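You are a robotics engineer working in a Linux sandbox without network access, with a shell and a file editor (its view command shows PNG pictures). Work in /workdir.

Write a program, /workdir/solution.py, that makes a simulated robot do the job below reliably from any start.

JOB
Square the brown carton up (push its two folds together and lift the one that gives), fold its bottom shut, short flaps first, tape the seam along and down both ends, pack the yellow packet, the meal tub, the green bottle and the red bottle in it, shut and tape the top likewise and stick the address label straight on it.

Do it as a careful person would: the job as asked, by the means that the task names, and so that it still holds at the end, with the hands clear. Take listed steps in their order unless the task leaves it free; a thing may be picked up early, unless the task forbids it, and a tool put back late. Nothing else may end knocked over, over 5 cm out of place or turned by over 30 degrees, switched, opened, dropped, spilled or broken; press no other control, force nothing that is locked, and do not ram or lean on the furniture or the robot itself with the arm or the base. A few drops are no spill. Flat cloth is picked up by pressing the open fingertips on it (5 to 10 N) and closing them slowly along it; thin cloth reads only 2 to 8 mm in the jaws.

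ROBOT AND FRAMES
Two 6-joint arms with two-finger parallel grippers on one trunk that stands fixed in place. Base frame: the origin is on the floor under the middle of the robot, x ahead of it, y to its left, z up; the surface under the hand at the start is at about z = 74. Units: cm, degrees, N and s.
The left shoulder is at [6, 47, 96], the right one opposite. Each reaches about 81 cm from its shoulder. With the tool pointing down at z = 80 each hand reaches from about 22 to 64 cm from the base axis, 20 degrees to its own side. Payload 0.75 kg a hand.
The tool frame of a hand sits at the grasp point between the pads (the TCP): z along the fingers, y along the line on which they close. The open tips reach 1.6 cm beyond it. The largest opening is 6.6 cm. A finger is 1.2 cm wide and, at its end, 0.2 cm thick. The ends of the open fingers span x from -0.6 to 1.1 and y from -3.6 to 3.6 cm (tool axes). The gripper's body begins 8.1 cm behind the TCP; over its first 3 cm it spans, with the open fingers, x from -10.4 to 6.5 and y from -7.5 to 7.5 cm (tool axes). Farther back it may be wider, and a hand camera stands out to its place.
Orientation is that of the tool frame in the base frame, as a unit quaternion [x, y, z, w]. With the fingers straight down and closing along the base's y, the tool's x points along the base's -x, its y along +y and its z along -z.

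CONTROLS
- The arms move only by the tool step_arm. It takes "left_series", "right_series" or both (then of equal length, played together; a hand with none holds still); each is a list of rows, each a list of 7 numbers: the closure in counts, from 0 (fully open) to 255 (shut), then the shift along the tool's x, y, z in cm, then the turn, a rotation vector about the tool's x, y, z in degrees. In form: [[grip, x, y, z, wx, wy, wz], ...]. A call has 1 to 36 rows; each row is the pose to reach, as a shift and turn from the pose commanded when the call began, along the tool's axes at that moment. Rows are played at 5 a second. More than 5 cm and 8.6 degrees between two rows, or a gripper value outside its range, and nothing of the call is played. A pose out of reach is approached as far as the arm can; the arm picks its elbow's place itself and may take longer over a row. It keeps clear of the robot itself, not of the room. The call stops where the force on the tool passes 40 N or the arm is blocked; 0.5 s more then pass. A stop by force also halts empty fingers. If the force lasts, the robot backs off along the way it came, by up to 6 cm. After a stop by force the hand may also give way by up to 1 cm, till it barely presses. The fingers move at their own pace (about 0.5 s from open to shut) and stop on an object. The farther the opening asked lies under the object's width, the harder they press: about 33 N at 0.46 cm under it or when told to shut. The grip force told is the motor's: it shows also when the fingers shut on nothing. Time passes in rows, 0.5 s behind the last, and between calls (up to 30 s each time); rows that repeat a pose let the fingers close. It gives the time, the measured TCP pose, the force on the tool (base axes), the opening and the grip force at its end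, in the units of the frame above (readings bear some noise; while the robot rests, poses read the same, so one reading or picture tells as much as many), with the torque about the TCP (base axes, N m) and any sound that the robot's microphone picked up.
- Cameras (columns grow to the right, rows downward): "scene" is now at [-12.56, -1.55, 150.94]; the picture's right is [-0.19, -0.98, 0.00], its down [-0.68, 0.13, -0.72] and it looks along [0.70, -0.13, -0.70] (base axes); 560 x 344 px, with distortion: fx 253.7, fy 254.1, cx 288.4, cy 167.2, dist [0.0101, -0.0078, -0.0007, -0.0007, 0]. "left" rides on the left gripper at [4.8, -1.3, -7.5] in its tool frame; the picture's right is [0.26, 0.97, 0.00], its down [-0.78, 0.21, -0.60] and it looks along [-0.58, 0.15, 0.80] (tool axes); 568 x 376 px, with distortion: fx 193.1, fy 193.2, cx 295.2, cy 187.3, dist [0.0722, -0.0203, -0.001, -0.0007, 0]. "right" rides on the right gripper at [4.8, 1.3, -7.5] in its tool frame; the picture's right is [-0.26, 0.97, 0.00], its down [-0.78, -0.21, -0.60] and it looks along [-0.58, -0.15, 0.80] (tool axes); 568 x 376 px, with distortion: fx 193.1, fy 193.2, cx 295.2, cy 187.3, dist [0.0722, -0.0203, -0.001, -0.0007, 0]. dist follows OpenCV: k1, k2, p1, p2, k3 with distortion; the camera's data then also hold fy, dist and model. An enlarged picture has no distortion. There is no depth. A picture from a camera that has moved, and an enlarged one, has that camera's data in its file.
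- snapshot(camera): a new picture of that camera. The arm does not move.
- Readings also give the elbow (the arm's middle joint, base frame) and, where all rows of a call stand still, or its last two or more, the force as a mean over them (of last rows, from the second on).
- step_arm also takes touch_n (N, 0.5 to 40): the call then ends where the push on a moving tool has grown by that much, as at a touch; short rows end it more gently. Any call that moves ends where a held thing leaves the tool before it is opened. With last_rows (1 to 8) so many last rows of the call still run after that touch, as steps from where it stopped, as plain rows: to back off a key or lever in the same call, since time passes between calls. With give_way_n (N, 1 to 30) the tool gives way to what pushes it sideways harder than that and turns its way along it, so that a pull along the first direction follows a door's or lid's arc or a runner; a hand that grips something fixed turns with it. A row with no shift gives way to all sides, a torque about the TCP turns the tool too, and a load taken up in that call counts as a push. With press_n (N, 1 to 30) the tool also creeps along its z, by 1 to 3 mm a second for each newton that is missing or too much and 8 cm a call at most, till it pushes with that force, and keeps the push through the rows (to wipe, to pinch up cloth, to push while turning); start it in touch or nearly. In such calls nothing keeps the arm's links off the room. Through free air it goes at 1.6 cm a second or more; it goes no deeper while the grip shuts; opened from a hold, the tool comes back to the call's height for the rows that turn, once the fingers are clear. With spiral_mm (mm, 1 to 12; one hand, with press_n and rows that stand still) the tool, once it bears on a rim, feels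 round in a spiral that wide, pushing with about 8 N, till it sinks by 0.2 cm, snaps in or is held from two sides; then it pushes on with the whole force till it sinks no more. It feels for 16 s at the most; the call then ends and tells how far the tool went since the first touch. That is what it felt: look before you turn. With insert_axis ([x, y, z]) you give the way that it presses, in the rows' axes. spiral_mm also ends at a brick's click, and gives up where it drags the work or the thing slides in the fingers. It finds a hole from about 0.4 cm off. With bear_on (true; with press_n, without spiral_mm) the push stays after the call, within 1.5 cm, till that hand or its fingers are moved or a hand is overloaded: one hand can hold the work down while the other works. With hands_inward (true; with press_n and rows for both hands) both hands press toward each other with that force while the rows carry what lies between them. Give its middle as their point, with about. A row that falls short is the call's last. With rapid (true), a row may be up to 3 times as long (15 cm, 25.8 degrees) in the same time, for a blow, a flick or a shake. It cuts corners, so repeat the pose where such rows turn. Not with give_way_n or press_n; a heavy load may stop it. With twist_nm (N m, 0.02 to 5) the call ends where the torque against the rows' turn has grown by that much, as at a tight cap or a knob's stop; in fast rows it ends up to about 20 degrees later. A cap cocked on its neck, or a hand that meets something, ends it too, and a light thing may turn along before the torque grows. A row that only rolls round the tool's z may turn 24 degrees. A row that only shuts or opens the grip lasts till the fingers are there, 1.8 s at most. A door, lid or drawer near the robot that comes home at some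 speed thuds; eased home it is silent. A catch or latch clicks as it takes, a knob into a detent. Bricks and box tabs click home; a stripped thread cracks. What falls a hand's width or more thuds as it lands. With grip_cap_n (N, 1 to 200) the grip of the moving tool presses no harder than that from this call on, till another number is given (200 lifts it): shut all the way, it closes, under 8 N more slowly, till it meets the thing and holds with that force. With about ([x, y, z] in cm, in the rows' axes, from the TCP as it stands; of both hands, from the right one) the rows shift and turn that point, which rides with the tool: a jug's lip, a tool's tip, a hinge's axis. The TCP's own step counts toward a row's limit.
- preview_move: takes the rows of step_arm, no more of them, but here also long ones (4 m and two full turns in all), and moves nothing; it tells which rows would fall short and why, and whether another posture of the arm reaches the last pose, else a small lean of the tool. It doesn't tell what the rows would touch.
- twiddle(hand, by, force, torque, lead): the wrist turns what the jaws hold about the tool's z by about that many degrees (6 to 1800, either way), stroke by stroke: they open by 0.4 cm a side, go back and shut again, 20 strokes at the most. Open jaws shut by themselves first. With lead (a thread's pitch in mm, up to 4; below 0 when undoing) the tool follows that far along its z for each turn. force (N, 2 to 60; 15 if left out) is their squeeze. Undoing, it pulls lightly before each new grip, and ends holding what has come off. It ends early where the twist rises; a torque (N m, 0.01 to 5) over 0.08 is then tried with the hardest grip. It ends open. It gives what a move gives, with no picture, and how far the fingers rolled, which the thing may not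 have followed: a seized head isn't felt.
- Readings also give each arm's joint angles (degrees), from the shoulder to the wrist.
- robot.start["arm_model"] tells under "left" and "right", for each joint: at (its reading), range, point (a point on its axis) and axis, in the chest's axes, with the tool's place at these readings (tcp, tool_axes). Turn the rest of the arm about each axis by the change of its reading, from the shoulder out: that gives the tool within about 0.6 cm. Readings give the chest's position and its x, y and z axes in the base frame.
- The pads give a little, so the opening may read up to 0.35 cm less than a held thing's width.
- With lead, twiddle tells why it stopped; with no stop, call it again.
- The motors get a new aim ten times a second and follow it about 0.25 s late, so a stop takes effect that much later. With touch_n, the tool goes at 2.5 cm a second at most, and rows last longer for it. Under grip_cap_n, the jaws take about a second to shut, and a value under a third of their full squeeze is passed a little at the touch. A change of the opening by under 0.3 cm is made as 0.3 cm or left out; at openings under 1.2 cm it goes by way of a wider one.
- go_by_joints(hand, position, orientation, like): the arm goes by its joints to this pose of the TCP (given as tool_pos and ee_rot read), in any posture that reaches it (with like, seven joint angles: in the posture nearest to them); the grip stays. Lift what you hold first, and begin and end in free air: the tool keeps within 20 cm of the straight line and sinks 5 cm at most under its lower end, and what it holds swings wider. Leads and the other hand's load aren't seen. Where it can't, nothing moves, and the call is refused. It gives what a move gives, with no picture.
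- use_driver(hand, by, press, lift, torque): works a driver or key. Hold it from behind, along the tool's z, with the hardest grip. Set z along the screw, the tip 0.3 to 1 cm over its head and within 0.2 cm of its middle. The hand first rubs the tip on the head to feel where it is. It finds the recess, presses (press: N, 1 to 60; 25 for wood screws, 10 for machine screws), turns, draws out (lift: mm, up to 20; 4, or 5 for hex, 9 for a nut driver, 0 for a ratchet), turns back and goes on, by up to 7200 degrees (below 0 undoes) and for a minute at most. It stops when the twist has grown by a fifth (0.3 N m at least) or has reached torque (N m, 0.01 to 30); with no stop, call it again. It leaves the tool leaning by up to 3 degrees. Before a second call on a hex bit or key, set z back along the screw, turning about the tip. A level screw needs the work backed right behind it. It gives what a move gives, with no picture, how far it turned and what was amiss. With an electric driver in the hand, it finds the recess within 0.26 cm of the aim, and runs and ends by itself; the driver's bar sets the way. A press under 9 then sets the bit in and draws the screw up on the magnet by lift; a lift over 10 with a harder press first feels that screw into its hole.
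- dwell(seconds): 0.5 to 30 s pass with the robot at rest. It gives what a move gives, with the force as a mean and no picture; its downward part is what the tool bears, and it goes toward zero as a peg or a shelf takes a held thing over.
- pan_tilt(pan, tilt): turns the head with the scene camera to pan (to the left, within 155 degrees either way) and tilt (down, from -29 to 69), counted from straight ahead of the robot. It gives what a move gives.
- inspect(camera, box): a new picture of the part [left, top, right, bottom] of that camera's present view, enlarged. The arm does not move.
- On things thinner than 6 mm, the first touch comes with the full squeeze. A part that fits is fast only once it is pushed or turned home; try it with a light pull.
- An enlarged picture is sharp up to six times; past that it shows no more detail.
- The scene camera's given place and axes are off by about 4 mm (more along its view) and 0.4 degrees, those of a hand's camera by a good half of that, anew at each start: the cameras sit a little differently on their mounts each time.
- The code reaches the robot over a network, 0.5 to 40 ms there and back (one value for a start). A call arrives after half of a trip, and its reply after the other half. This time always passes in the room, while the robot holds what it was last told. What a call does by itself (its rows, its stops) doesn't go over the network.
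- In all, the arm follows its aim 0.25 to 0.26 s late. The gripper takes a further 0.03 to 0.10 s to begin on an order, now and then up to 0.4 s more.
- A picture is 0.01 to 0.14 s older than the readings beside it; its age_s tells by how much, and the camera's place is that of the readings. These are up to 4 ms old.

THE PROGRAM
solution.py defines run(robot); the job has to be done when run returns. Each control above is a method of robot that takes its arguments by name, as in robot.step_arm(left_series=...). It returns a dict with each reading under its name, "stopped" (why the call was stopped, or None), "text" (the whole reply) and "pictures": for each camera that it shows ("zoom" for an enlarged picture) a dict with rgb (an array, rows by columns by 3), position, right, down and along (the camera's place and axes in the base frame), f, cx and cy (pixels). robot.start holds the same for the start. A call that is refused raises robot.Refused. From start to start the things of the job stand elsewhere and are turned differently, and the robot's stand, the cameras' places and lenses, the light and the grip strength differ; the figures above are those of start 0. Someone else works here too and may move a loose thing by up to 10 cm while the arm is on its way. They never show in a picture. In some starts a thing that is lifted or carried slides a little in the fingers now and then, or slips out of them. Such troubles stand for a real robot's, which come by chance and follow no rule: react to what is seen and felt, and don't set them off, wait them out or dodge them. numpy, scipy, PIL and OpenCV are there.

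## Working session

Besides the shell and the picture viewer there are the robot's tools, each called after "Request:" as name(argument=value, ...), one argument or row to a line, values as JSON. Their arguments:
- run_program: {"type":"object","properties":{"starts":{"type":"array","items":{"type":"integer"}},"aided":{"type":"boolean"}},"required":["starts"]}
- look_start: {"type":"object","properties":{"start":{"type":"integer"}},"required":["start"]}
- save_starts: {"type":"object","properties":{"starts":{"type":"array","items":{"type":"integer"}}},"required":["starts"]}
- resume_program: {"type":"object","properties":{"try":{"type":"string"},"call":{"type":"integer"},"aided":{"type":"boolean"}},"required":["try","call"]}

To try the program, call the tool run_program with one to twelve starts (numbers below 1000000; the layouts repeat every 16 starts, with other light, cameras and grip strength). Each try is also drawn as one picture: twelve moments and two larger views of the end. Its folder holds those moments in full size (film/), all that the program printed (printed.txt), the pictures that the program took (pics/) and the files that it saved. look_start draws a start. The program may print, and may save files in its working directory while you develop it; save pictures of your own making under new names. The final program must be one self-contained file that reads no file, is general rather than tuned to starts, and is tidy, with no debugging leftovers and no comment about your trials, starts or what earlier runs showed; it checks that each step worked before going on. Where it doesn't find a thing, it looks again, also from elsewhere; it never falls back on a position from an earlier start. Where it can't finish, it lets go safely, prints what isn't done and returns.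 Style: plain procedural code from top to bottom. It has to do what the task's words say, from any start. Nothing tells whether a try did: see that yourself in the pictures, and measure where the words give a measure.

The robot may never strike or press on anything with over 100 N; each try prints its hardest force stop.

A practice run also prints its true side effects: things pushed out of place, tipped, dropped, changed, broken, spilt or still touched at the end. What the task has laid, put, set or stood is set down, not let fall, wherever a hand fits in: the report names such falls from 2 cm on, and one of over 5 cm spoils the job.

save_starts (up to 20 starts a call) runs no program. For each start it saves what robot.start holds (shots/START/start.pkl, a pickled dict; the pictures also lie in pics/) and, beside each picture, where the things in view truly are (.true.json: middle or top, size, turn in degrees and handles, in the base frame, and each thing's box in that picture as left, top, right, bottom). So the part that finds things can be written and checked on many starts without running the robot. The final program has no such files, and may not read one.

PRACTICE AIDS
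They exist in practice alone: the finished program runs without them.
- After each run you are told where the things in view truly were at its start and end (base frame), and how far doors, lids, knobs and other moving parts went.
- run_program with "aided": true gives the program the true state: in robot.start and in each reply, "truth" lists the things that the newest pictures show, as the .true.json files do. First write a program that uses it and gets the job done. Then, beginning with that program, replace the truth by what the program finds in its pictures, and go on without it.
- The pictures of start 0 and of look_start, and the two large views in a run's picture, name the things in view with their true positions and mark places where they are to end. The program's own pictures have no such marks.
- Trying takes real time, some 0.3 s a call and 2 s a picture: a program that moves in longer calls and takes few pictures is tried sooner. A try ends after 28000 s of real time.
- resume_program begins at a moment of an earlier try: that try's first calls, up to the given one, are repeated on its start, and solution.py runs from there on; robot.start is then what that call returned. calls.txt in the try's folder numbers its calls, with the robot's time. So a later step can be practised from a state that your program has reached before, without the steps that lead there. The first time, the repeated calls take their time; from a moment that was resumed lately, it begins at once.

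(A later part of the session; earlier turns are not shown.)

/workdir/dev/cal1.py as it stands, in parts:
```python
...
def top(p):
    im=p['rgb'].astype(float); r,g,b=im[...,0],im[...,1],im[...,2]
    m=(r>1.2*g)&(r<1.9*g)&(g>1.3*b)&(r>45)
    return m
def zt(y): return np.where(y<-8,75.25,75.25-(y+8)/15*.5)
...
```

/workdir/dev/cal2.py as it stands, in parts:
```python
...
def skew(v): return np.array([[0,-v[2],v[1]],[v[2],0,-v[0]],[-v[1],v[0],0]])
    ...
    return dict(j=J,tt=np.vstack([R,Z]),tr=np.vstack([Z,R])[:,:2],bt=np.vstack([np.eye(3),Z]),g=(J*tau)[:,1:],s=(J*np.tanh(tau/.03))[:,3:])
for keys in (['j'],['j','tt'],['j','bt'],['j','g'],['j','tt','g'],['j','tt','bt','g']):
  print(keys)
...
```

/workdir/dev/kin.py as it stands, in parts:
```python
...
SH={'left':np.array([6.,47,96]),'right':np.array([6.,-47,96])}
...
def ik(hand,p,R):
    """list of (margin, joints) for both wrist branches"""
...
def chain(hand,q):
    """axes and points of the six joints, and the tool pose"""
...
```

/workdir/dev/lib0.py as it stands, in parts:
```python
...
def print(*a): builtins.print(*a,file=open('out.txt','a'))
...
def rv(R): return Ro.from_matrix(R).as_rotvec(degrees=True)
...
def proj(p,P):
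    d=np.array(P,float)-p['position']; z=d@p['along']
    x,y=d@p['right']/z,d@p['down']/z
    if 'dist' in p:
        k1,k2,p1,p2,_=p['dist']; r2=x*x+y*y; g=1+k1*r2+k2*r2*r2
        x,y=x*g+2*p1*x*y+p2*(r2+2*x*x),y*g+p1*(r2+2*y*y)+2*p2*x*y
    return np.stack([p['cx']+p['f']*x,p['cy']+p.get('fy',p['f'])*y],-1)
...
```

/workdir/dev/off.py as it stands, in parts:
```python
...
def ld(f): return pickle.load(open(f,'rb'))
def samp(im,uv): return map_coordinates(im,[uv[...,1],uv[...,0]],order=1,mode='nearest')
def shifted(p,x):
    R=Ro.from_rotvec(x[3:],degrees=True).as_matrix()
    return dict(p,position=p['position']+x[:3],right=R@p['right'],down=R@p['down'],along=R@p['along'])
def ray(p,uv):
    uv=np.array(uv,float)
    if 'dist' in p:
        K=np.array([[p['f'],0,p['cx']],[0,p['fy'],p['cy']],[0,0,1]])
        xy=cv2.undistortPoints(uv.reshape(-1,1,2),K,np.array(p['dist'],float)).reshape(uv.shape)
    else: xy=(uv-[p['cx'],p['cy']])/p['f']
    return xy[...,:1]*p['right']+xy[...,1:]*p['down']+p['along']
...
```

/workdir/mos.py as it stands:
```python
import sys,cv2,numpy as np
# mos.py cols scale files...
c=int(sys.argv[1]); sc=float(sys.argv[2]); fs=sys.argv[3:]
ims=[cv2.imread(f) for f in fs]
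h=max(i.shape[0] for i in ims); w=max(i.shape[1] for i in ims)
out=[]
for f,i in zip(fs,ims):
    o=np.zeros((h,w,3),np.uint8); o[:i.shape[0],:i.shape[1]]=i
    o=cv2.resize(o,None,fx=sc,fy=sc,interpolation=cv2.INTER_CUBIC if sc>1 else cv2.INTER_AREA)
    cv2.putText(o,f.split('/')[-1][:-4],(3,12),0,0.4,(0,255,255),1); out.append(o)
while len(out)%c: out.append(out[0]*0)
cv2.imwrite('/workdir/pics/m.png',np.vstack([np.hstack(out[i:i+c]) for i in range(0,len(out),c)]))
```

```bash
cd /workdir; time python3 dev/cal2.py 2>&1 | tail -40; python3 - <<'E'
import pickle
s=pickle.load(open('shots/0/start.pkl','rb')); print(s.keys()); print(s['arm_model']['right']); print({k:v for k,v in s['pictures']['right'].items() if k!='rgb'})
E
```

```text
Traceback (most recent call last):
  File "/workdir/dev/cal2.py", line 2, in <module>
    O=ld('cal1.pk')
  File "/workdir/dev/off.py", line 6, in ld
    def ld(f): return pickle.load(open(f,'rb'))
                                  ~~~~^^^^^^^^
FileNotFoundError: [Errno 2] No such file or directory: 'cal1.pk'
dict_keys(['stopped', 'text', 't', 'left_tool_pos', 'left_ee_rot', 'left_force', 'left_wrist_torque', 'left_finger_gap', 'left_gripper_force', 'left_joint angles', 'left_elbow', 'right_tool_pos', 'right_ee_rot', 'right_force', 'right_wrist_torque', 'right_finger_gap', 'right_gripper_force', 'right_joint angles', 'right_elbow', 'chest position', 'chest axes', 'head pan, tilt', 'pictures', 'arm_model'])
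{'at': [52.18, 18.19, 0.0, 80.56, 0.04, 82.36, 51.84], 'range': [[-175.0, 175.0], [-104.0, 70.0], [0.0, 0.0], [2.0, 178.0], [-175.0, 175.0], [-105.0, 126.0], [-175.0, 175.0]], 'point': [[6.0, -47.0, -4.8], [6.0, -47.0, 0.0], [6.0, -47.0, 0.0], [15.21, -35.13, 26.64], [27.33, -19.52, 23.6], [33.39, -11.71, 22.08], [33.26, -11.87, 11.61]], 'axis': [[0.0, 0.0, 1.0], [-0.7899, 0.6132, 0.0], [0.0, 0.0, 0.0], [-0.7899, 0.6132, 0.0], [0.6061, 0.7808, -0.152], [-0.7899, 0.6133, 0.0007], [-0.0124, -0.0148, -0.9998]], 'slides': [False, False, False, False, False, False, False], 'tcp': [33.15, -12.01, 2.11], 'tool_axes': [[-0.9999, -0.0049, 0.0117], [-0.0051, 0.9999, -0.0147], [-0.0116, -0.0148, -0.9998]]}
{'position': array([ 28.61, -10.7 , 105.72]), 'right': array([ 0.2511,  0.9679, -0.0157]), 'down': array([ 0.7829, -0.1935,  0.5913]), 'along': array([ 0.5692, -0.1608, -0.8063]), 'f': 193.1, 'cx': 295.2, 'cy': 187.3, 'fy': 193.2, 'dist': array([ 0.0722, -0.0203, -0.001 , -0.0007,  0.    ]), 'model': 'radial', 'age_s': 0.04}
real	0m0.831s
user	0m0.708s
sys	0m0.074s
```

```bash
cd /workdir/dev; python3 cal2.py 2>&1 | grep -A8 -E "^\['j'\]|^\['j', 'g'\]|^\['j', 'tt'\]"; cd ../runs/007_start14; python3 ../../mos.py 3 0.8 sc.png sz.png right00.png right05.png left01.png left06.png
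```

```text
['j']
  10 l 12 tcp 1.64 rot 2.85 [ 0.3 -1.4  1.6  1.2 -3.2 -2.5]
  10 r 12 tcp 0.63 rot 0.94 [-0.8 -0.7  1.   3.1 -2.6  3.3]
  14 l 12 tcp 0.54 rot 1.08 [ 1.7  1.4 -2.  -5.6  2.3 -2.8]
  14 r 12 tcp 0.65 rot 0.89 [-0.4  1.7 -1.8 -0.6  3.2 -1.5]
  t6 l 12 tcp 0.42 rot 0.89 [-0.5  0.   0.   0.6  0.6 -1. ]
  t6 r 12 tcp 0.52 rot 0.92 [ 0.1 -0.   0.2 -0.1 -1.3  1.1]
  t7 l 12 tcp 0.67 rot 1.39 [-1.1  0.6 -1.6  2.1  2.3 -1.5]
  t7 r 12 tcp 0.51 rot 0.91 [-0.2 -0.2  0.2  0.9 -0.8 -0.8]
['j', 'tt']
  10 l 12 tcp 1.50 rot 2.88 [ 0.4 -1.1  1.1  1.3 -2.9 -2.5 -0.4  0.2 -0.2]
  10 r 12 tcp 0.47 rot 0.87 [-0.8  0.3  0.2  2.9 -2.3  3.4 -0.2  0.1 -0.6]
  14 l 12 tcp 0.49 rot 1.07 [ 1.7  1.1 -1.6 -5.7  2.2 -2.8  0.  -0.2  0.1]
  14 r 12 tcp 0.54 rot 0.96 [-0.4  0.4 -0.8 -0.7  2.9 -1.5 -0.1  0.1  0.7]
  t6 l 12 tcp 0.43 rot 0.91 [-0.5 -0.3  0.3  0.7  0.6 -1.  -0.   0.1  0.2]
  t6 r 12 tcp 0.50 rot 0.89 [ 0.1  0.2 -0.  -0.1 -1.3  1.   0.1 -0.  -0.1]
  t7 l 12 tcp 0.62 rot 1.42 [-1.1  0.3 -1.2  2.1  2.1 -1.6  0.2  0.   0.2]
  t7 r 12 tcp 0.45 rot 0.90 [-0.2  0.3 -0.2  0.9 -0.9 -0.8  0.2  0.1 -0.2]
--
['j', 'g']
  10 l 12 tcp 1.64 rot 2.87 [ 0.3 -1.5  2.4  1.2 -3.  -2.5  0.  -0.3  1.3 -0.7 -1.6]
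  10 r 12 tcp 0.57 rot 1.01 [-0.8 -1.7  1.5  3.1 -2.5  3.2  0.1 -0.1  1.2  1.2 -0.7]
  14 l 12 tcp 0.50 rot 1.00 [ 1.7  1.4  1.5 -5.7  2.3 -2.7  0.  -1.1 -1.3  1.   0.3]
  14 r 12 tcp 0.60 rot 0.97 [-0.4  2.5 -0.9 -0.7  3.2 -1.3 -0.1 -0.4 -1.5 -0.5 -1.3]
  t6 l 12 tcp 0.41 rot 0.88 [-0.5 -0.2  1.   0.6  0.5 -1.   0.  -0.3 -0.6  0.7  0.1]
  t6 r 12 tcp 0.52 rot 0.89 [ 0.1 -0.2  0.4 -0.1 -1.3  1.   0.  -0.1  0.   0.5 -1.1]
  t7 l 12 tcp 0.66 rot 1.42 [-1.1  1.5 -0.6  2.   2.3 -1.4 -0.1 -0.3 -0.6  0.1 -0.1]
  t7 r 12 tcp 0.49 rot 0.89 [-0.3 -0.8 -0.5  0.9 -0.9 -0.9  0.1  0.3  0.2  0.1 -0.6]
```

View /workdir/pics/m.png

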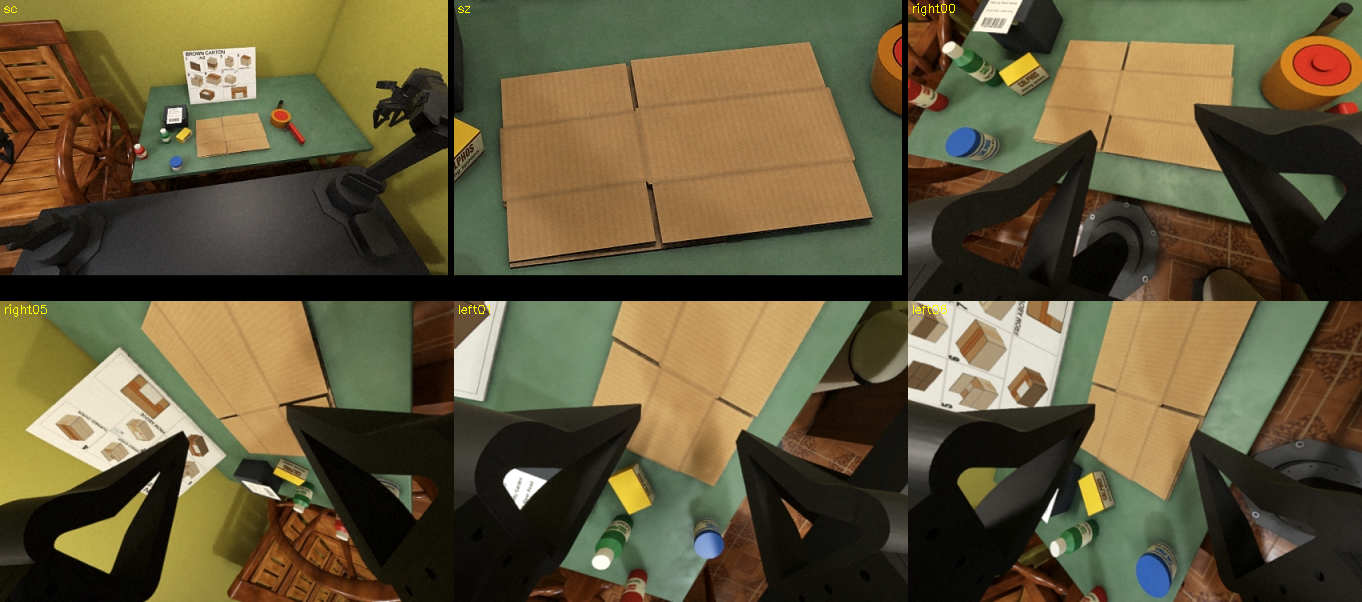

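```bash
cd /workdir/dev; cat > ba.py <<'E'
from off import *
import itertools
from scipy.sparse import coo_matrix
from scipy.sparse.csgraph import connected_components
sift=cv2.SIFT_create(contrastThreshold=.015)
def fmask(h):
    fm=np.zeros((376,568),'u1')
    poly=np.array([[0,250],[45,205],[125,208],[225,155],[245,170],[205,376],[0,376]]),np.array([[348,122],[568,128],[568,376],[480,376],[350,160]])
    for q in poly: cv2.fillPoly(fm,[q if h=='right' else np.c_[590-q[:,0],q[:,1]]],1)
    if h=='left': fm[125:,:30]=1
    return 1-cv2.dilate(fm,np.ones((9,9)))
def feats(p,h):
    g=cv2.cvtColor(p['rgb'],cv2.COLOR_RGB2GRAY); g=(255*(g/255)**.6).astype('u1')
    k,d=sift.detectAndCompute(g,fmask(h) if h in SH else None); d=np.sqrt(d/d.sum(1,keepdims=True))
    r=ray(p,np.array([x.pt for x in k])+.25); return r/np.linalg.norm(r,axis=1,keepdims=True),d
if __name__=='__main__':
  O=ld('cal1.pk'); out=[]
  for d in sorted(glob.glob('/workdir/runs/007_*')):
    fs=sorted(glob.glob(d+'/left*.pk')+glob.glob(d+'/right*.pk')); oo=[o for o in O if o['d']==d]
    P=[ld(f) for f in fs]; F=[feats(p,o['h']) for p,o in zip(P,oo)]
    I=[];J=[];A=[];B=[]
    for i,j in itertools.combinations(range(24),2):
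        s=F[i][1]@F[j][1].T; o=np.argsort(-s,1)[:,:2]; dd=np.sqrt(np.maximum(0,2-2*np.take_along_axis(s,o,1))); k=np.nonzero((dd[:,0]<.8*dd[:,1])&(s.argmax(0)[o[:,0]]==np.arange(len(s))))[0]
        I+=[i]*len(k);J+=[j]*len(k);A+=list(F[i][0][k]);B+=list(F[j][0][o[k,0]])
    I,J,A,B=map(np.array,(I,J,A,B)); C=np.array([p['position'] for p in P]); x0=np.array([o['x'] for o in oo])
    def res(x):
        x=x.reshape(-1,6); R=Ro.from_rotvec(x[:,3:],degrees=True); a=R[I].apply(A); b=R[J].apply(B); t=(C+x[:,:3])[J]-(C+x[:,:3])[I]
        ta,tb=np.cross(t,a),np.cross(t,b); return 193*(ta*b).sum(1)/np.sqrt((ta**2+tb**2).sum(1))
    x=x0.ravel().copy()
    for sc in(8,8,4,4,2,2,1,1,1,.6,.6,.6,.6):
        r=res(x); Jm=np.stack([(res(x+e*1e-3)-r)/1e-3 for e in np.eye(144)],1); w=1/(1+(r/sc)**2)**2/sc**2
        H=Jm.T@(Jm*w[:,None])+np.eye(144); x-=np.linalg.solve(H,Jm.T@(w*r)+x-x0.ravel())
    r=res(x); ok=abs(r)<1; print(d,len(r),ok.sum(),r[ok].std(),np.bincount(np.r_[I[ok],J[ok]]),(x.reshape(-1,6)-x0).std(0))
    for o,xi,n in zip(oo,x.reshape(-1,6),np.bincount(np.r_[I[ok],J[ok]])): out.append(dict(o,x=xi,n=n))
  pickle.dump(out,open('ba.pk','wb'))
E
time python3 ba.py; cat > cal3.py <<'E'
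from off import *
exec(open('cal2.py').read().split('for keys')[0].replace('cal1.pk','ba.pk'))
for keys in (['j','bt','br'],['j','bt','br','tt','tr'],['j','bt','br','tt','tr','g'],['j','bt','br','tt','tr','g','s']):
  print(keys)
  for d in sorted(set(o['d'] for o in O)):
    for h in SH:
        oo=[o for o in O if o['d']==d and o['h']==h and o['n']>100]
        def ff(o): return dict(feats(o),br=np.vstack([-skew(o['cam']-[45,-10,100])*np.pi/180,np.eye(3)]))
        A=np.vstack([np.hstack([ff(o)[k] for k in keys]) for o in oo]); b=np.concatenate([o['x'] for o in oo]); w=np.tile([10,10,10,6,6,6],len(oo))
        x=np.linalg.solve((A.T*w*w)@A+np.diag(np.r_[[.1]*6,[2]*(A.shape[1]-6)]),(A.T*w*w)@b); r=(A@x-b).reshape(-1,6)
        print(' ',d[-2:],h[0],len(oo),r.std(0),np.r_[x[:6],x[12:]].round(1) if len(keys)>5 else '')
E
python3 cal3.py
```

```text
/workdir/runs/007_start10 8315 4354 0.3400212662667715 [294  86 410 342 374 204 507 386 682 377  90 428 331 615 604 134 481 220  88 301 415 464 513 362] [0.56 0.36 0.82 0.38 1.39 0.38]
/workdir/runs/007_start14 9051 5087 0.31079586644132384 [257 118 445 376 373 230 851 341 636 606  92 406 540 724 708 173 363 288 276 215 541 539 582 494] [0.32 0.23 0.2  0.44 0.57 0.39]
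/workdir/runs/007_start6 7982 4104 0.3104965596987376 [295  83 347 316 314 191 578 303 466 398  84 314 397 572 545 153 447 259 164 262 402 434 469 415] [0.28 0.17 0.2  0.46 0.41 0.31]
/workdir/runs/007_start7 8469 4669 0.3042624002912432 [277  96 361 350 334 192 662 309 535 458 125 353 469 666 655 177 456 255 241 301 489 467 621 489] [0.34 0.16 0.18 0.36 0.49 0.27]
['j', 'bt', 'br']
  10 l 10 [0.21 0.25 0.14 0.18 0.17 0.18] 
  10 r 11 [0.19 0.12 0.1  0.21 0.2  0.35] 
  14 l 11 [0.08 0.11 0.08 0.18 0.11 0.11] 
  14 r 12 [0.14 0.08 0.14 0.15 0.14 0.1 ] 
  t6 l 10 [0.1  0.08 0.14 0.16 0.2  0.09] 
  t6 r 12 [0.18 0.15 0.18 0.12 0.19 0.13] 
  t7 l 11 [0.06 0.18 0.12 0.13 0.23 0.15] 
  t7 r 12 [0.16 0.21 0.12 0.08 0.15 0.14] 
['j', 'bt', 'br', 'tt', 'tr']
  10 l 10 [0.07 0.12 0.15 0.14 0.15 0.12] 
  10 r 11 [0.13 0.08 0.09 0.08 0.14 0.14] 
  14 l 11 [0.05 0.09 0.07 0.14 0.09 0.12] 
  14 r 12 [0.09 0.06 0.15 0.14 0.13 0.08] 
  t6 l 10 [0.06 0.09 0.11 0.17 0.15 0.08] 
  t6 r 12 [0.08 0.07 0.17 0.14 0.16 0.1 ] 
  t7 l 11 [0.07 0.09 0.11 0.1  0.18 0.12] 
  t7 r 12 [0.05 0.11 0.11 0.08 0.1  0.13] 
['j', 'bt', 'br', 'tt', 'tr', 'g']
  10 l 10 [0.07 0.12 0.14 0.14 0.15 0.13] [-0.2 -0.4 -1.   1.  -2.8 -3.5 -0.2 -0.1 -0.6  0.2  0.1 -0.   0.5  0.2 -0.6  0.1]
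  10 r 11 [0.12 0.08 0.08 0.1  0.14 0.12] [-0.5  0.   0.4  2.7 -2.1  3.5 -0.   0.  -0.4 -0.3 -0.4  0.  -0.3 -0.3 -0.4  0.2]
  14 l 11 [0.05 0.09 0.07 0.15 0.08 0.12] [ 1.7  1.  -0.7 -5.4  2.  -2.6  0.1 -0.1 -0.2 -0.1  0.1 -0.   0.   0.1  0.  -0.1]
  14 r 12 [0.09 0.06 0.15 0.13 0.12 0.08] [-0.2 -0.3  0.4 -0.8  2.8 -1.4  0.1  0.1  0.1 -0.1 -0.1 -0.  -0.   0.3 -0.2  0.3]
  t6 l 10 [0.06 0.08 0.11 0.17 0.14 0.08] [-0.7  0.5  0.1  0.7  0.5 -1.   0.1  0.  -0.2 -0.2 -0.   0.  -0.   0.  -0.1  0.1]
  t6 r 12 [0.07 0.06 0.16 0.14 0.18 0.11] [-0.1 -0.2  0.8 -0.3 -1.3  0.9  0.2  0.1 -0.4  0.  -0.1  0.  -0.2  0.4  0.1  0.3]
  t7 l 11 [0.07 0.08 0.1  0.12 0.19 0.13] [-1.   0.   0.   1.7  1.9 -1.2  0.2  0.  -0.3  0.2  0.1 -0.  -0.   0.4  0.   0.1]
  t7 r 12 [0.06 0.1  0.1  0.1  0.1  0.12] [-0.3  0.2 -0.3  0.7 -0.9 -1.1  0.3  0.1 -0.1 -0.1 -0.1  0.  -0.1  0.2 -0.1  0.1]
['j', 'bt', 'br', 'tt', 'tr', 'g', 's']
  10 l 10 [0.06 0.12 0.14 0.13 0.15 0.13] [-0.2 -0.4 -1.1  1.  -2.8 -3.6 -0.2 -0.1 -0.6  0.2  0.1 -0.   0.5  0.4 -0.6 -0.  -0.1  0.   0.1]
  10 r 11 [0.12 0.08 0.08 0.09 0.14 0.12] [-0.6  0.1  0.4  2.7 -2.1  3.5 -0.   0.  -0.4 -0.3 -0.4  0.  -0.3 -0.5 -0.5  0.   0.1  0.   0.1]
  14 l 11 [0.05 0.09 0.07 0.14 0.07 0.11] [ 1.7  1.  -0.7 -5.4  1.9 -2.6  0.1 -0.1 -0.2 -0.1  0.1 -0.   0.   0.4  0.1  0.  -0.1 -0.  -0.1]
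  14 r 12 [0.09 0.06 0.15 0.12 0.13 0.09] [-0.2 -0.3  0.4 -0.8  2.8 -1.4  0.1  0.1  0.1 -0.1 -0.1 -0.  -0.1  0.4 -0.1  0.1 -0.  -0.   0.1]
  t6 l 10 [0.06 0.09 0.11 0.16 0.12 0.08] [-0.7  0.4  0.1  0.7  0.5 -1.   0.1  0.  -0.3 -0.2 -0.   0.  -0.   0.4 -0.1  0.  -0.1  0.   0. ]
  t6 r 12 [0.07 0.06 0.16 0.13 0.19 0.11] [-0.1 -0.2  0.8 -0.3 -1.3  0.9  0.2  0.1 -0.4  0.  -0.1  0.  -0.2  0.   0.1  0.   0.1  0.   0.1]
  t7 l 11 [0.07 0.09 0.1  0.13 0.17 0.12] [-1.   0.1 -0.1  1.7  2.  -1.2  0.2  0.  -0.3  0.2  0.1 -0.  -0.  -0.   0.1 -0.1  0.2 -0.   0.1]
  t7 r 12 [0.06 0.1  0.1  0.1  0.1  0.12] [-0.3  0.2 -0.3  0.7 -0.9 -1.1  0.3  0.1 -0.1 -0.1 -0.1  0.  -0.1  0.2  0.  -0.   0.  -0.   0. ]
real	0m23.666s
user	0m32.152s
sys	0m1.277s
```

```bash
cd /workdir/dev
cat > ba2.py <<'E'
from ba import *
from cal1 import top,zt
def campose(p,x):
    h=p['h']
    if h=='scene': return p['position']+x[24:27],rot_(x[27:30])
    y=x[:12] if h=='left' else x[12:24]; q=np.delete(p['last'][h+'_joint angles'],2)
    _,_,p0,R0=chain(h,q); _,_,p1,R1=chain(h,q+y[:6])
    return p1+R1@(R0.T@(p['position']-p0)+y[6:9]),R1@rot_(y[9:])@R0.T
def rot_(v): return Ro.from_rotvec(v,degrees=True).as_matrix()
SIG=np.r_[[1.2,1,1,3,3,3,.15,.15,.15,.15,.15,.15]*2,.5,.5,.5,.35,.35,.35]
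def solve(P,M,use):
    I,J,A,B=M; k=np.isin(I,use)&np.isin(J,use); I,J,A,B=I[k],J[k],A[k],B[k]
    def res(x):
        C,R=map(np.array,zip(*[campose(p,x) for p in P])); a=np.einsum('nij,nj->ni',R[I],A); b=np.einsum('nij,nj->ni',R[J],B); t=C[J]-C[I]
        ta,tb=np.cross(t,a),np.cross(t,b); return 193*(ta*b).sum(1)/np.sqrt((ta**2+tb**2).sum(1))
    x=np.zeros(30)
    for sc in(20,12,8,5,3,2,1.4,1,.7,.7,.7):
        r=res(x); Jm=np.stack([(res(x+e*1e-3)-r)/1e-3 for e in np.eye(30)],1); w=1/(1+(r/sc)**2)**2/sc**2
        H=Jm.T@(Jm*w[:,None])+np.diag(SIG**-2); x-=np.linalg.solve(H,Jm.T@(w*r)+x/SIG**2)
    ok=abs(res(x))<1
    return x,np.linalg.inv(H),np.bincount(np.r_[I[ok],J[ok]])
if __name__=='__main__':
  for d in sorted(glob.glob('/workdir/runs/007_*')):
    P=[dict(ld(f'{d}/{h}{k:02d}.pk'),h=h) for h in SH for k in range(12)]+[dict(ld(f'{d}/{n}.pk'),h='scene') for n in('sc','sz')]
    F=[feats(p,p['h']) for p in P]; I=[];J=[];A=[];B=[]
    for i,j in itertools.combinations(range(26),2):
        if i==24: continue
        s=F[i][1]@F[j][1].T; o=np.argpartition(-s,1,axis=1)[:,:2]; dd=np.sqrt(np.maximum(0,2-2*np.take_along_axis(s,o,1))); k=np.nonzero((dd[:,0]<.8*dd[:,1])&(s.argmax(0)[o[:,0]]==np.arange(len(s))))[0]
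        I+=[i]*len(k);J+=[j]*len(k);A+=list(F[i][0][k]);B+=list(F[j][0][o[k,0]])
    M=list(map(np.array,(I,J,A,B)))
    for use in(range(26),[*range(6),*range(12,18),24,25],[*range(6,12),*range(18,26)]):
        x,C,n=solve(P,M,list(use)); sz=shifted(P[25],x[24:])
        X_,Y_=np.meshgrid(np.arange(30,70,.25),np.arange(-37,14,.25),indexing='ij'); G=np.stack([X_,Y_,zt(Y_)],-1)
        m=top(sz); _,lab,stt,_=cv2.connectedComponentsWithStats(m.astype('u1')); m=lab==1+np.argmax(stt[1:,4]); red=sz['rgb'][...,0].astype(float); m&=red>.55*np.median(red[m])
        T=samp(m.astype(float),proj(sz,G)-.5); c=(G*T[...,None]).sum((0,1))/T.sum()
        e=[chain(h,np.delete(ik(h,[43,-5,85],D)[0][1],2)+x[k:k+6])[2]-[43,-5,85] if h=='right' else chain(h,np.delete(ik(h,[40,5,85],D)[0][1],2)+x[:6])[2]-[40,5,85] for h,k in(('left',0),('right',12))]
        print(d[-2:],n[-2:],c[:2],round(T.sum()/16),x[:6].round(1),x[12:18].round(1),*e,x[24:].round(1))
E
time python3 ba2.py
```

```text
10 [347 103] [ 51.21 -11.64] 956 [-0.3  0.1 -0.3  1.2 -3.  -3.4] [-1.5 -0.1 -0.2  2.8 -2.4  3.2] [ 0.67 -0.96  0.11] [1.02 0.36 0.18] [ 0.2 -0.1  0.4  0.1 -0.3 -0.2]
10 [114  49] [ 51.29 -11.66] 954 [-0.4  0.  -0.3  1.2 -3.  -3.5] [-1.5  0.1 -0.3  2.8 -2.4  3. ] [ 0.7  -0.94  0.16] [1.04 0.36 0.14] [ 0.3 -0.1  0.3  0.1 -0.3 -0.2]
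10 [234  54] [ 51.06 -11.7 ] 950 [-0.2 -0.2 -0.1  1.3 -2.9 -3.4] [-1.4 -0.4  0.2  2.8 -2.5  3.2] [ 0.51 -0.99  0.28] [0.93 0.32 0.29] [ 0.2 -0.   0.2  0.  -0.3 -0.3]
14 [188 119] [ 49.3  -11.61] 940 [ 2.1  0.4 -0.4 -5.4  1.9 -2.9] [ 0.1  0.   0.  -0.7  2.8 -1.2] [-0.42  0.3  -0.07] [-0.58 -0.81  0.01] [-1.4  0.1  0.6 -0.2 -0.3 -0.2]
14 [72 58] [ 49.24 -11.56] 921 [ 2.1  0.4 -0.4 -5.4  2.  -2.9] [ 0.2  0.2 -0.1 -0.7  2.8 -1.2] [-0.42  0.3  -0.08] [-0.57 -0.75 -0.08] [-0.5 -0.2  0.3 -0.1  0.  -0.2]
14 [115  56] [ 49.92 -11.58] 936 [ 1.9 -0.6  0.3 -5.5  1.9 -3. ] [ 0.1 -0.9  0.5 -0.9  2.7 -1.5] [-0.39  0.54  0.45] [-0.54 -0.88  0.6 ] [-0.7 -0.   0.4 -0.3 -0.3 -0. ]
t6 [165 118] [ 49.87 -11.37] 934 [-0.6 -0.2  0.5  0.6  0.6 -0.9] [ 0.5  0.1  0.1 -0.2 -1.4  1.1] [ 0.01  0.54 -0.06] [-0.02  0.59 -0.15] [-0.   0.1 -0.   0.  -0.2  0.1]
t6 [52 67] [ 49.93 -11.35] 936 [-0.6 -0.3  0.5  0.6  0.6 -1.1] [ 0.5 -0.   0.1 -0.2 -1.4  1.1] [ 0.02  0.56 -0.  ] [ 0.    0.59 -0.04] [ 0.   0.1  0.1  0.1 -0.1  0.1]
t6 [113  51] [ 49.71 -11.38] 931 [-0.5 -0.1  0.5  0.7  0.6 -0.8] [ 0.5  0.2  0.1 -0.2 -1.4  1.1] [-0.05  0.49 -0.11] [-0.07  0.59 -0.24] [ 0.1  0.  -0.1  0.  -0.1  0.2]
t7 [187  94] [ 50.51 -11.06] 951 [-1.4 -0.3 -0.2  1.8  1.8 -1. ] [ 0.3 -0.2 -0.3  0.7 -0.9 -1.3] [0.28 0.8  0.43] [-0.04  0.71  0.41] [ 0.4  0.2  0.1 -0.3 -0.6  0.9]
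t7 [61 50] [ 50.47 -11.12] 954 [-1.4 -0.4 -0.3  1.7  1.8 -0.9] [ 0.2 -0.2 -0.4  0.7 -0.8 -1.4] [0.26 0.76 0.51] [-0.02  0.67  0.38] [ 0.3  0.2  0.2 -0.2 -0.7  0.7]
t7 [124  44] [ 50.57 -11.01] 952 [-1.4 -0.5 -0.2  1.7  1.9 -1.1] [ 0.2 -0.3 -0.4  0.7 -0.9 -1.3] [0.27 0.85 0.57] [0.   0.72 0.46] [ 0.5  0.3  0.3 -0.2 -0.6  0.7]
real	0m23.687s
user	0m40.553s
sys	0m1.276s
```

```bash
cd /workdir/dev; sed -i 's/SIG=np.r_\[\[1.2,1,1,/SIG=np.r_[[2,5,5,/' ba2.py; python3 ba2.py; python3 - <<'E'
from off import *
for d in sorted(glob.glob('/workdir/runs/007_*')):
  for h in SH:
    E=[]
    for k in range(12):
        r=ld(f'{d}/{h}{k:02d}.pk')['last']; q=r[h+'_joint angles']; _,_,p,R=chain(h,q); E.append(np.r_[r[h+'_tool_pos']-p,rv(R.T@Ro.from_quat(r[h+'_ee_rot']).as_matrix()),q[1],q[3]])
    print(d[-2:],h,np.mean(E,0),np.std(E,0))
E
```

```text
10 [347 103] [ 51.21 -11.64] 957 [-0.3  0.1 -0.3  1.2 -3.  -3.4] [-1.5 -0.  -0.2  2.8 -2.4  3.2] [ 0.67 -0.96  0.11] [1.03 0.35 0.17] [ 0.1 -0.1  0.4  0.1 -0.3 -0.2]
10 [114  49] [ 51.29 -11.68] 954 [-0.4  0.  -0.3  1.2 -3.  -3.5] [-1.5  0.1 -0.3  2.8 -2.4  3. ] [ 0.7  -0.95  0.16] [1.05 0.35 0.13] [ 0.3 -0.1  0.3  0.1 -0.3 -0.2]
10 [234  53] [ 51.09 -11.72] 952 [-0.2 -0.2 -0.1  1.3 -2.9 -3.4] [-1.4 -0.4  0.2  2.8 -2.5  3.1] [ 0.51 -0.99  0.29] [0.94 0.31 0.31] [ 0.2 -0.1  0.2  0.  -0.3 -0.3]
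14 [189 120] [ 49.29 -11.62] 940 [ 2.1  0.4 -0.4 -5.4  1.9 -2.9] [ 0.1  0.  -0.  -0.7  2.8 -1.2] [-0.42  0.3  -0.08] [-0.57 -0.81 -0.01] [-1.4  0.   0.6 -0.2 -0.3 -0.2]
14 [72 59] [ 49.23 -11.57] 921 [ 2.1  0.5 -0.5 -5.4  2.  -2.9] [ 0.2  0.2 -0.2 -0.7  2.8 -1.2] [-0.42  0.28 -0.1 ] [-0.57 -0.75 -0.1 ] [-0.5 -0.2  0.3 -0.1  0.  -0.2]
14 [116  57] [ 49.79 -11.56] 933 [ 2.  -0.5  0.3 -5.4  2.  -2.9] [ 0.2 -0.9  0.6 -0.9  2.7 -1.5] [-0.45  0.52  0.43] [-0.58 -0.86  0.62] [-0.8  0.   0.2 -0.3 -0.4 -0. ]
t6 [165 118] [ 49.88 -11.37] 934 [-0.6 -0.2  0.5  0.6  0.6 -0.9] [ 0.5  0.1  0.1 -0.2 -1.4  1.1] [ 0.01  0.54 -0.05] [-0.02  0.59 -0.14] [-0.   0.1 -0.   0.  -0.2  0.1]
t6 [52 67] [ 49.94 -11.34] 936 [-0.6 -0.3  0.6  0.6  0.6 -1.1] [ 0.5 -0.   0.1 -0.2 -1.4  1.1] [0.02 0.57 0.01] [-0.    0.59 -0.03] [ 0.   0.1  0.1  0.1 -0.1  0.1]
t6 [113  51] [ 49.73 -11.37] 931 [-0.5 -0.2  0.5  0.7  0.6 -0.8] [ 0.5  0.2  0.1 -0.2 -1.4  1.1] [-0.05  0.5  -0.1 ] [-0.07  0.6  -0.22] [ 0.1  0.  -0.1  0.  -0.1  0.2]
t7 [187  94] [ 50.51 -11.06] 951 [-1.4 -0.3 -0.2  1.8  1.8 -1. ] [ 0.3 -0.2 -0.3  0.7 -0.9 -1.3] [0.28 0.8  0.43] [-0.04  0.71  0.41] [ 0.4  0.2  0.1 -0.3 -0.6  0.9]
t7 [61 50] [ 50.47 -11.12] 954 [-1.4 -0.4 -0.3  1.7  1.8 -0.9] [ 0.2 -0.2 -0.4  0.7 -0.8 -1.4] [0.26 0.76 0.51] [-0.02  0.67  0.39] [ 0.3  0.2  0.2 -0.2 -0.7  0.7]
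t7 [124  44] [ 50.57 -11.  ] 953 [-1.4 -0.5 -0.1  1.7  1.9 -1.1] [ 0.2 -0.3 -0.4  0.7 -0.9 -1.3] [0.28 0.85 0.57] [0.   0.72 0.46] [ 0.5  0.3  0.3 -0.2 -0.6  0.7]
10 left [ 0.02  0.01  0.01 -0.01 -0.06 -0.05 39.98 64.72] [ 0.02  0.02  0.04  0.07  0.08  0.06 10.25 18.47]
10 right [ -0.01  -0.01   0.01   0.    -0.07   0.06  16.67 103.05] [ 0.01  0.03  0.03  0.05  0.06  0.06 17.2  32.48]
14 left [ 0.02  0.   -0.    0.02 -0.06 -0.06 39.87 64.83] [ 0.03  0.04  0.05  0.05  0.06  0.06 10.06 18.41]
14 right [  0.01   0.     0.02   0.04  -0.04   0.06  16.71 103.07] [ 0.02  0.02  0.02  0.07  0.07  0.07 17.22 32.37]
t6 left [-0.   -0.01  0.01 -0.01 -0.07 -0.04 39.88 64.76] [ 0.03  0.02  0.04  0.04  0.06  0.07 10.1  18.41]
t6 right [ -0.     0.     0.01  -0.01  -0.06   0.03  16.7  103.08] [ 0.02  0.02  0.02  0.04  0.07  0.06 17.29 32.47]
t7 left [ 0.   -0.01  0.02 -0.   -0.04 -0.06 39.9  64.74] [ 0.03  0.03  0.04  0.06  0.05  0.09 10.1  18.55]
t7 right [ -0.01   0.01   0.01  -0.01  -0.05   0.03  16.62 103.18] [ 0.02  0.02  0.03  0.05  0.05  0.06 17.19 32.23]
```

```bash
cd /workdir/dev; python3 - <<'E'
s=open('ba2.py').read()
s=s.replace("return p1+R1@","return x[30:33]*(h=='left')+x[33:36]*(h=='right')+p1+R1@").replace(".35,.35,.35]",".35,.35,.35,[1]*6]").replace("zeros(30)","zeros(36)").replace("eye(30)","eye(36)")
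s=s.replace("for use in(range(26),[*range(6),*range(12,18),24,25],[*range(6,12),*range(18,26)]):","for use,a,b in((range(26),5,.01),(range(26),5,1),(range(26),.01,1),([*range(6,12),*range(18,26)],.01,1)):\n        SIG[[1,2,13,14]]=a; SIG[30:]=b")
s=s.replace("n[-2:],","n.sum()//2,").replace("*e,x[24:].round(1)","(e[0]+x[30:33]).round(1),(e[1]+x[33:]).round(1),x[30:].round(1),x[[8,20]]")
open('ba3.py','w').write(s)
E
python3 ba3.py
```

```text
Traceback (most recent call last):
  File "/workdir/dev/ba3.py", line 33, in <module>
    x,C,n=solve(P,M,list(use)); sz=shifted(P[25],x[24:])
                                   ~~~~~~~^^^^^^^^^^^^^^
  File "/workdir/dev/off.py", line 9, in shifted
    R=Ro.from_rotvec(x[3:],degrees=True).as_matrix()
      ~~~~~~~~~~~~~~^^^^^^^^^^^^^^^^^^^^
  File "scipy/spatial/transform/_rotation.pyx", line 1280, in scipy.spatial.transform._rotation.Rotation.from_rotvec
ValueError: Expected `rot_vec` to have shape (3,) or (N, 3), got (9,)
```

```bash
cd /workdir/dev; sed -i 's/shifted(P\[25\],x\[24:\])/shifted(P[25],x[24:30])/' ba3.py; python3 ba3.py
```

```text
10 4745 [ 51.2  -11.64] 956 [-0.3  0.1 -0.3  1.2 -3.  -3.4] [-1.5 -0.  -0.2  2.8 -2.4  3.2] [ 0.7 -1.   0.1] [1.  0.4 0.2] [-0.  0.  0.  0. -0. -0.] [-0.23 -0.04]
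10 4774 [ 50.55 -11.33] 944 [-0.3  0.2 -0.5  1.3 -3.  -3.3] [-0.9  0.  -0.2  2.9 -2.4  3.4] [ 0.5 -0.6 -0.4] [ 0.8  0.5 -0.4] [-0.2  0.4 -0.4  0.2 -0.3 -0.6] [-0.22 -0.1 ]
10 4728 [ 50.43 -11.34] 941 [-0.4 -0.  -0.   1.3 -3.1 -3.2] [-1.1 -0.  -0.   2.9 -2.5  3.3] [ 0.4 -0.7 -0.4] [ 0.8  0.5 -0.6] [-0.2  0.2 -0.5  0.2 -0.1 -0.6] [-0.12 -0.1 ]
10 1421 [ 50.57 -11.39] 941 [-0.5 -0.  -0.   1.4 -2.9 -3.3] [-0.7 -0.  -0.   2.8 -2.5  3.6] [ 0.2 -0.8  0.2] [0.6 0.5 0. ] [-0.5 -0.   0.2  0.2 -0.3 -0. ] [-0.   -0.06]
14 5312 [ 49.3  -11.62] 940 [ 2.1  0.4 -0.4 -5.4  1.9 -2.9] [ 0.1  0.  -0.  -0.7  2.8 -1.2] [-0.4  0.3 -0.1] [-0.6 -0.8 -0. ] [ 0. -0. -0.  0.  0.  0.] [-0.2   0.02]
14 5300 [ 50.3 -11.5] 941 [ 1.6 -0.2 -0.1 -5.5  1.9 -3.1] [ 0.2 -0.2  0.1 -0.8  2.8 -1.4] [ 0.9  0.3 -0.6] [ 0.8 -0.8 -0.3] [ 0.9 -0.3 -0.9  1.4  0.  -0.4] [-0.25  0.06]
14 5111 [ 49.76 -10.5 ] 931 [ 1.7 -0.  -0.  -5.5  1.8 -2.9] [ 0.9 -0.   0.  -0.6  2.8 -0.9] [ 0.6  1.4 -0.9] [ 0.4 -0.  -0.7] [ 0.8  0.7 -1.   1.6  0.2 -0.7] [-0.11  0.04]
14 1380 [ 49.37 -11.34] 918 [ 2.8  0.  -0.  -5.1  2.  -2.3] [ 1.3 -0.   0.  -0.7  2.7 -0.9] [-0.1  0.7  0.2] [-0.6 -0.8  0. ] [ 1.   0.8  0.1  0.7 -0.7 -0. ] [0.1  0.16]
t6 4376 [ 49.88 -11.37] 934 [-0.6 -0.2  0.5  0.6  0.6 -0.9] [ 0.5  0.1  0.1 -0.2 -1.4  1.1] [ 0.   0.5 -0. ] [-0.   0.6 -0.1] [ 0. -0.  0. -0.  0. -0.] [-0.04  0.12]
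t6 4377 [ 50.01 -11.49] 939 [-0.6 -0.2  0.6  0.6  0.6 -1. ] [ 0.2  0.   0.1 -0.2 -1.4  1. ] [0.1 0.4 0.1] [ 0.1  0.5 -0. ] [ 0.1 -0.1  0.1 -0.1  0.1  0.1] [-0.04  0.15]
t6 4346 [ 50.21 -11.54] 943 [-0.5  0.   0.   0.6  0.7 -1.1] [ 0.3  0.   0.  -0.2 -1.4  1. ] [0.2 0.4 0. ] [0.1 0.4 0.1] [ 0.1  0.   0.1 -0.  -0.1  0.1] [-0.12  0.12]
t6 1136 [ 50.11 -11.66] 940 [-0.2  0.   0.   0.5  0.6 -0.8] [ 0.3  0.   0.  -0.2 -1.4  0.9] [ 0.2  0.4 -0. ] [ 0.1  0.2 -0. ] [ 0.3  0.2 -0.  -0.  -0.3 -0. ] [-0.09  0.11]
t7 4936 [ 50.5  -11.06] 951 [-1.4 -0.3 -0.2  1.8  1.8 -1. ] [ 0.3 -0.2 -0.3  0.7 -0.9 -1.3] [0.3 0.8 0.4] [-0.   0.7  0.4] [ 0.  0.  0. -0. -0. -0.] [-0.18  0.16]
t7 4958 [ 49.55 -11.7 ] 942 [-0.3 -0.  -0.4  1.8  1.7 -0.8] [-0.3 -0.1 -0.4  0.7 -0.9 -1. ] [-0.   0.4  0.1] [-0.6  0.1 -0.1] [ 0.5  0.3 -0.1 -1.  -0.3 -0.4] [-0.13  0.05]
t7 4811 [ 48.98 -11.83] 930 [-0.1 -0.  -0.   2.   1.5 -0.4] [-0.5 -0.  -0.1  0.8 -1.  -1.1] [-0.2  0.2 -0.1] [-0.7  0.  -0.5] [ 0.6  0.2 -0.1 -1.1 -0.1 -0.6] [0.01 0.02]
t7 1323 [ 48.79 -11.59] 923 [-0.2 -0.  -0.   2.   1.8 -0.5] [ 0.2 -0.  -0.   0.8 -1.  -0.3] [-0.6  0.4  0.2] [-1.2  0.3 -0.2] [ 0.2  0.2  0.2 -1.1 -0.3 -0.2] [0.11 0.06]
```

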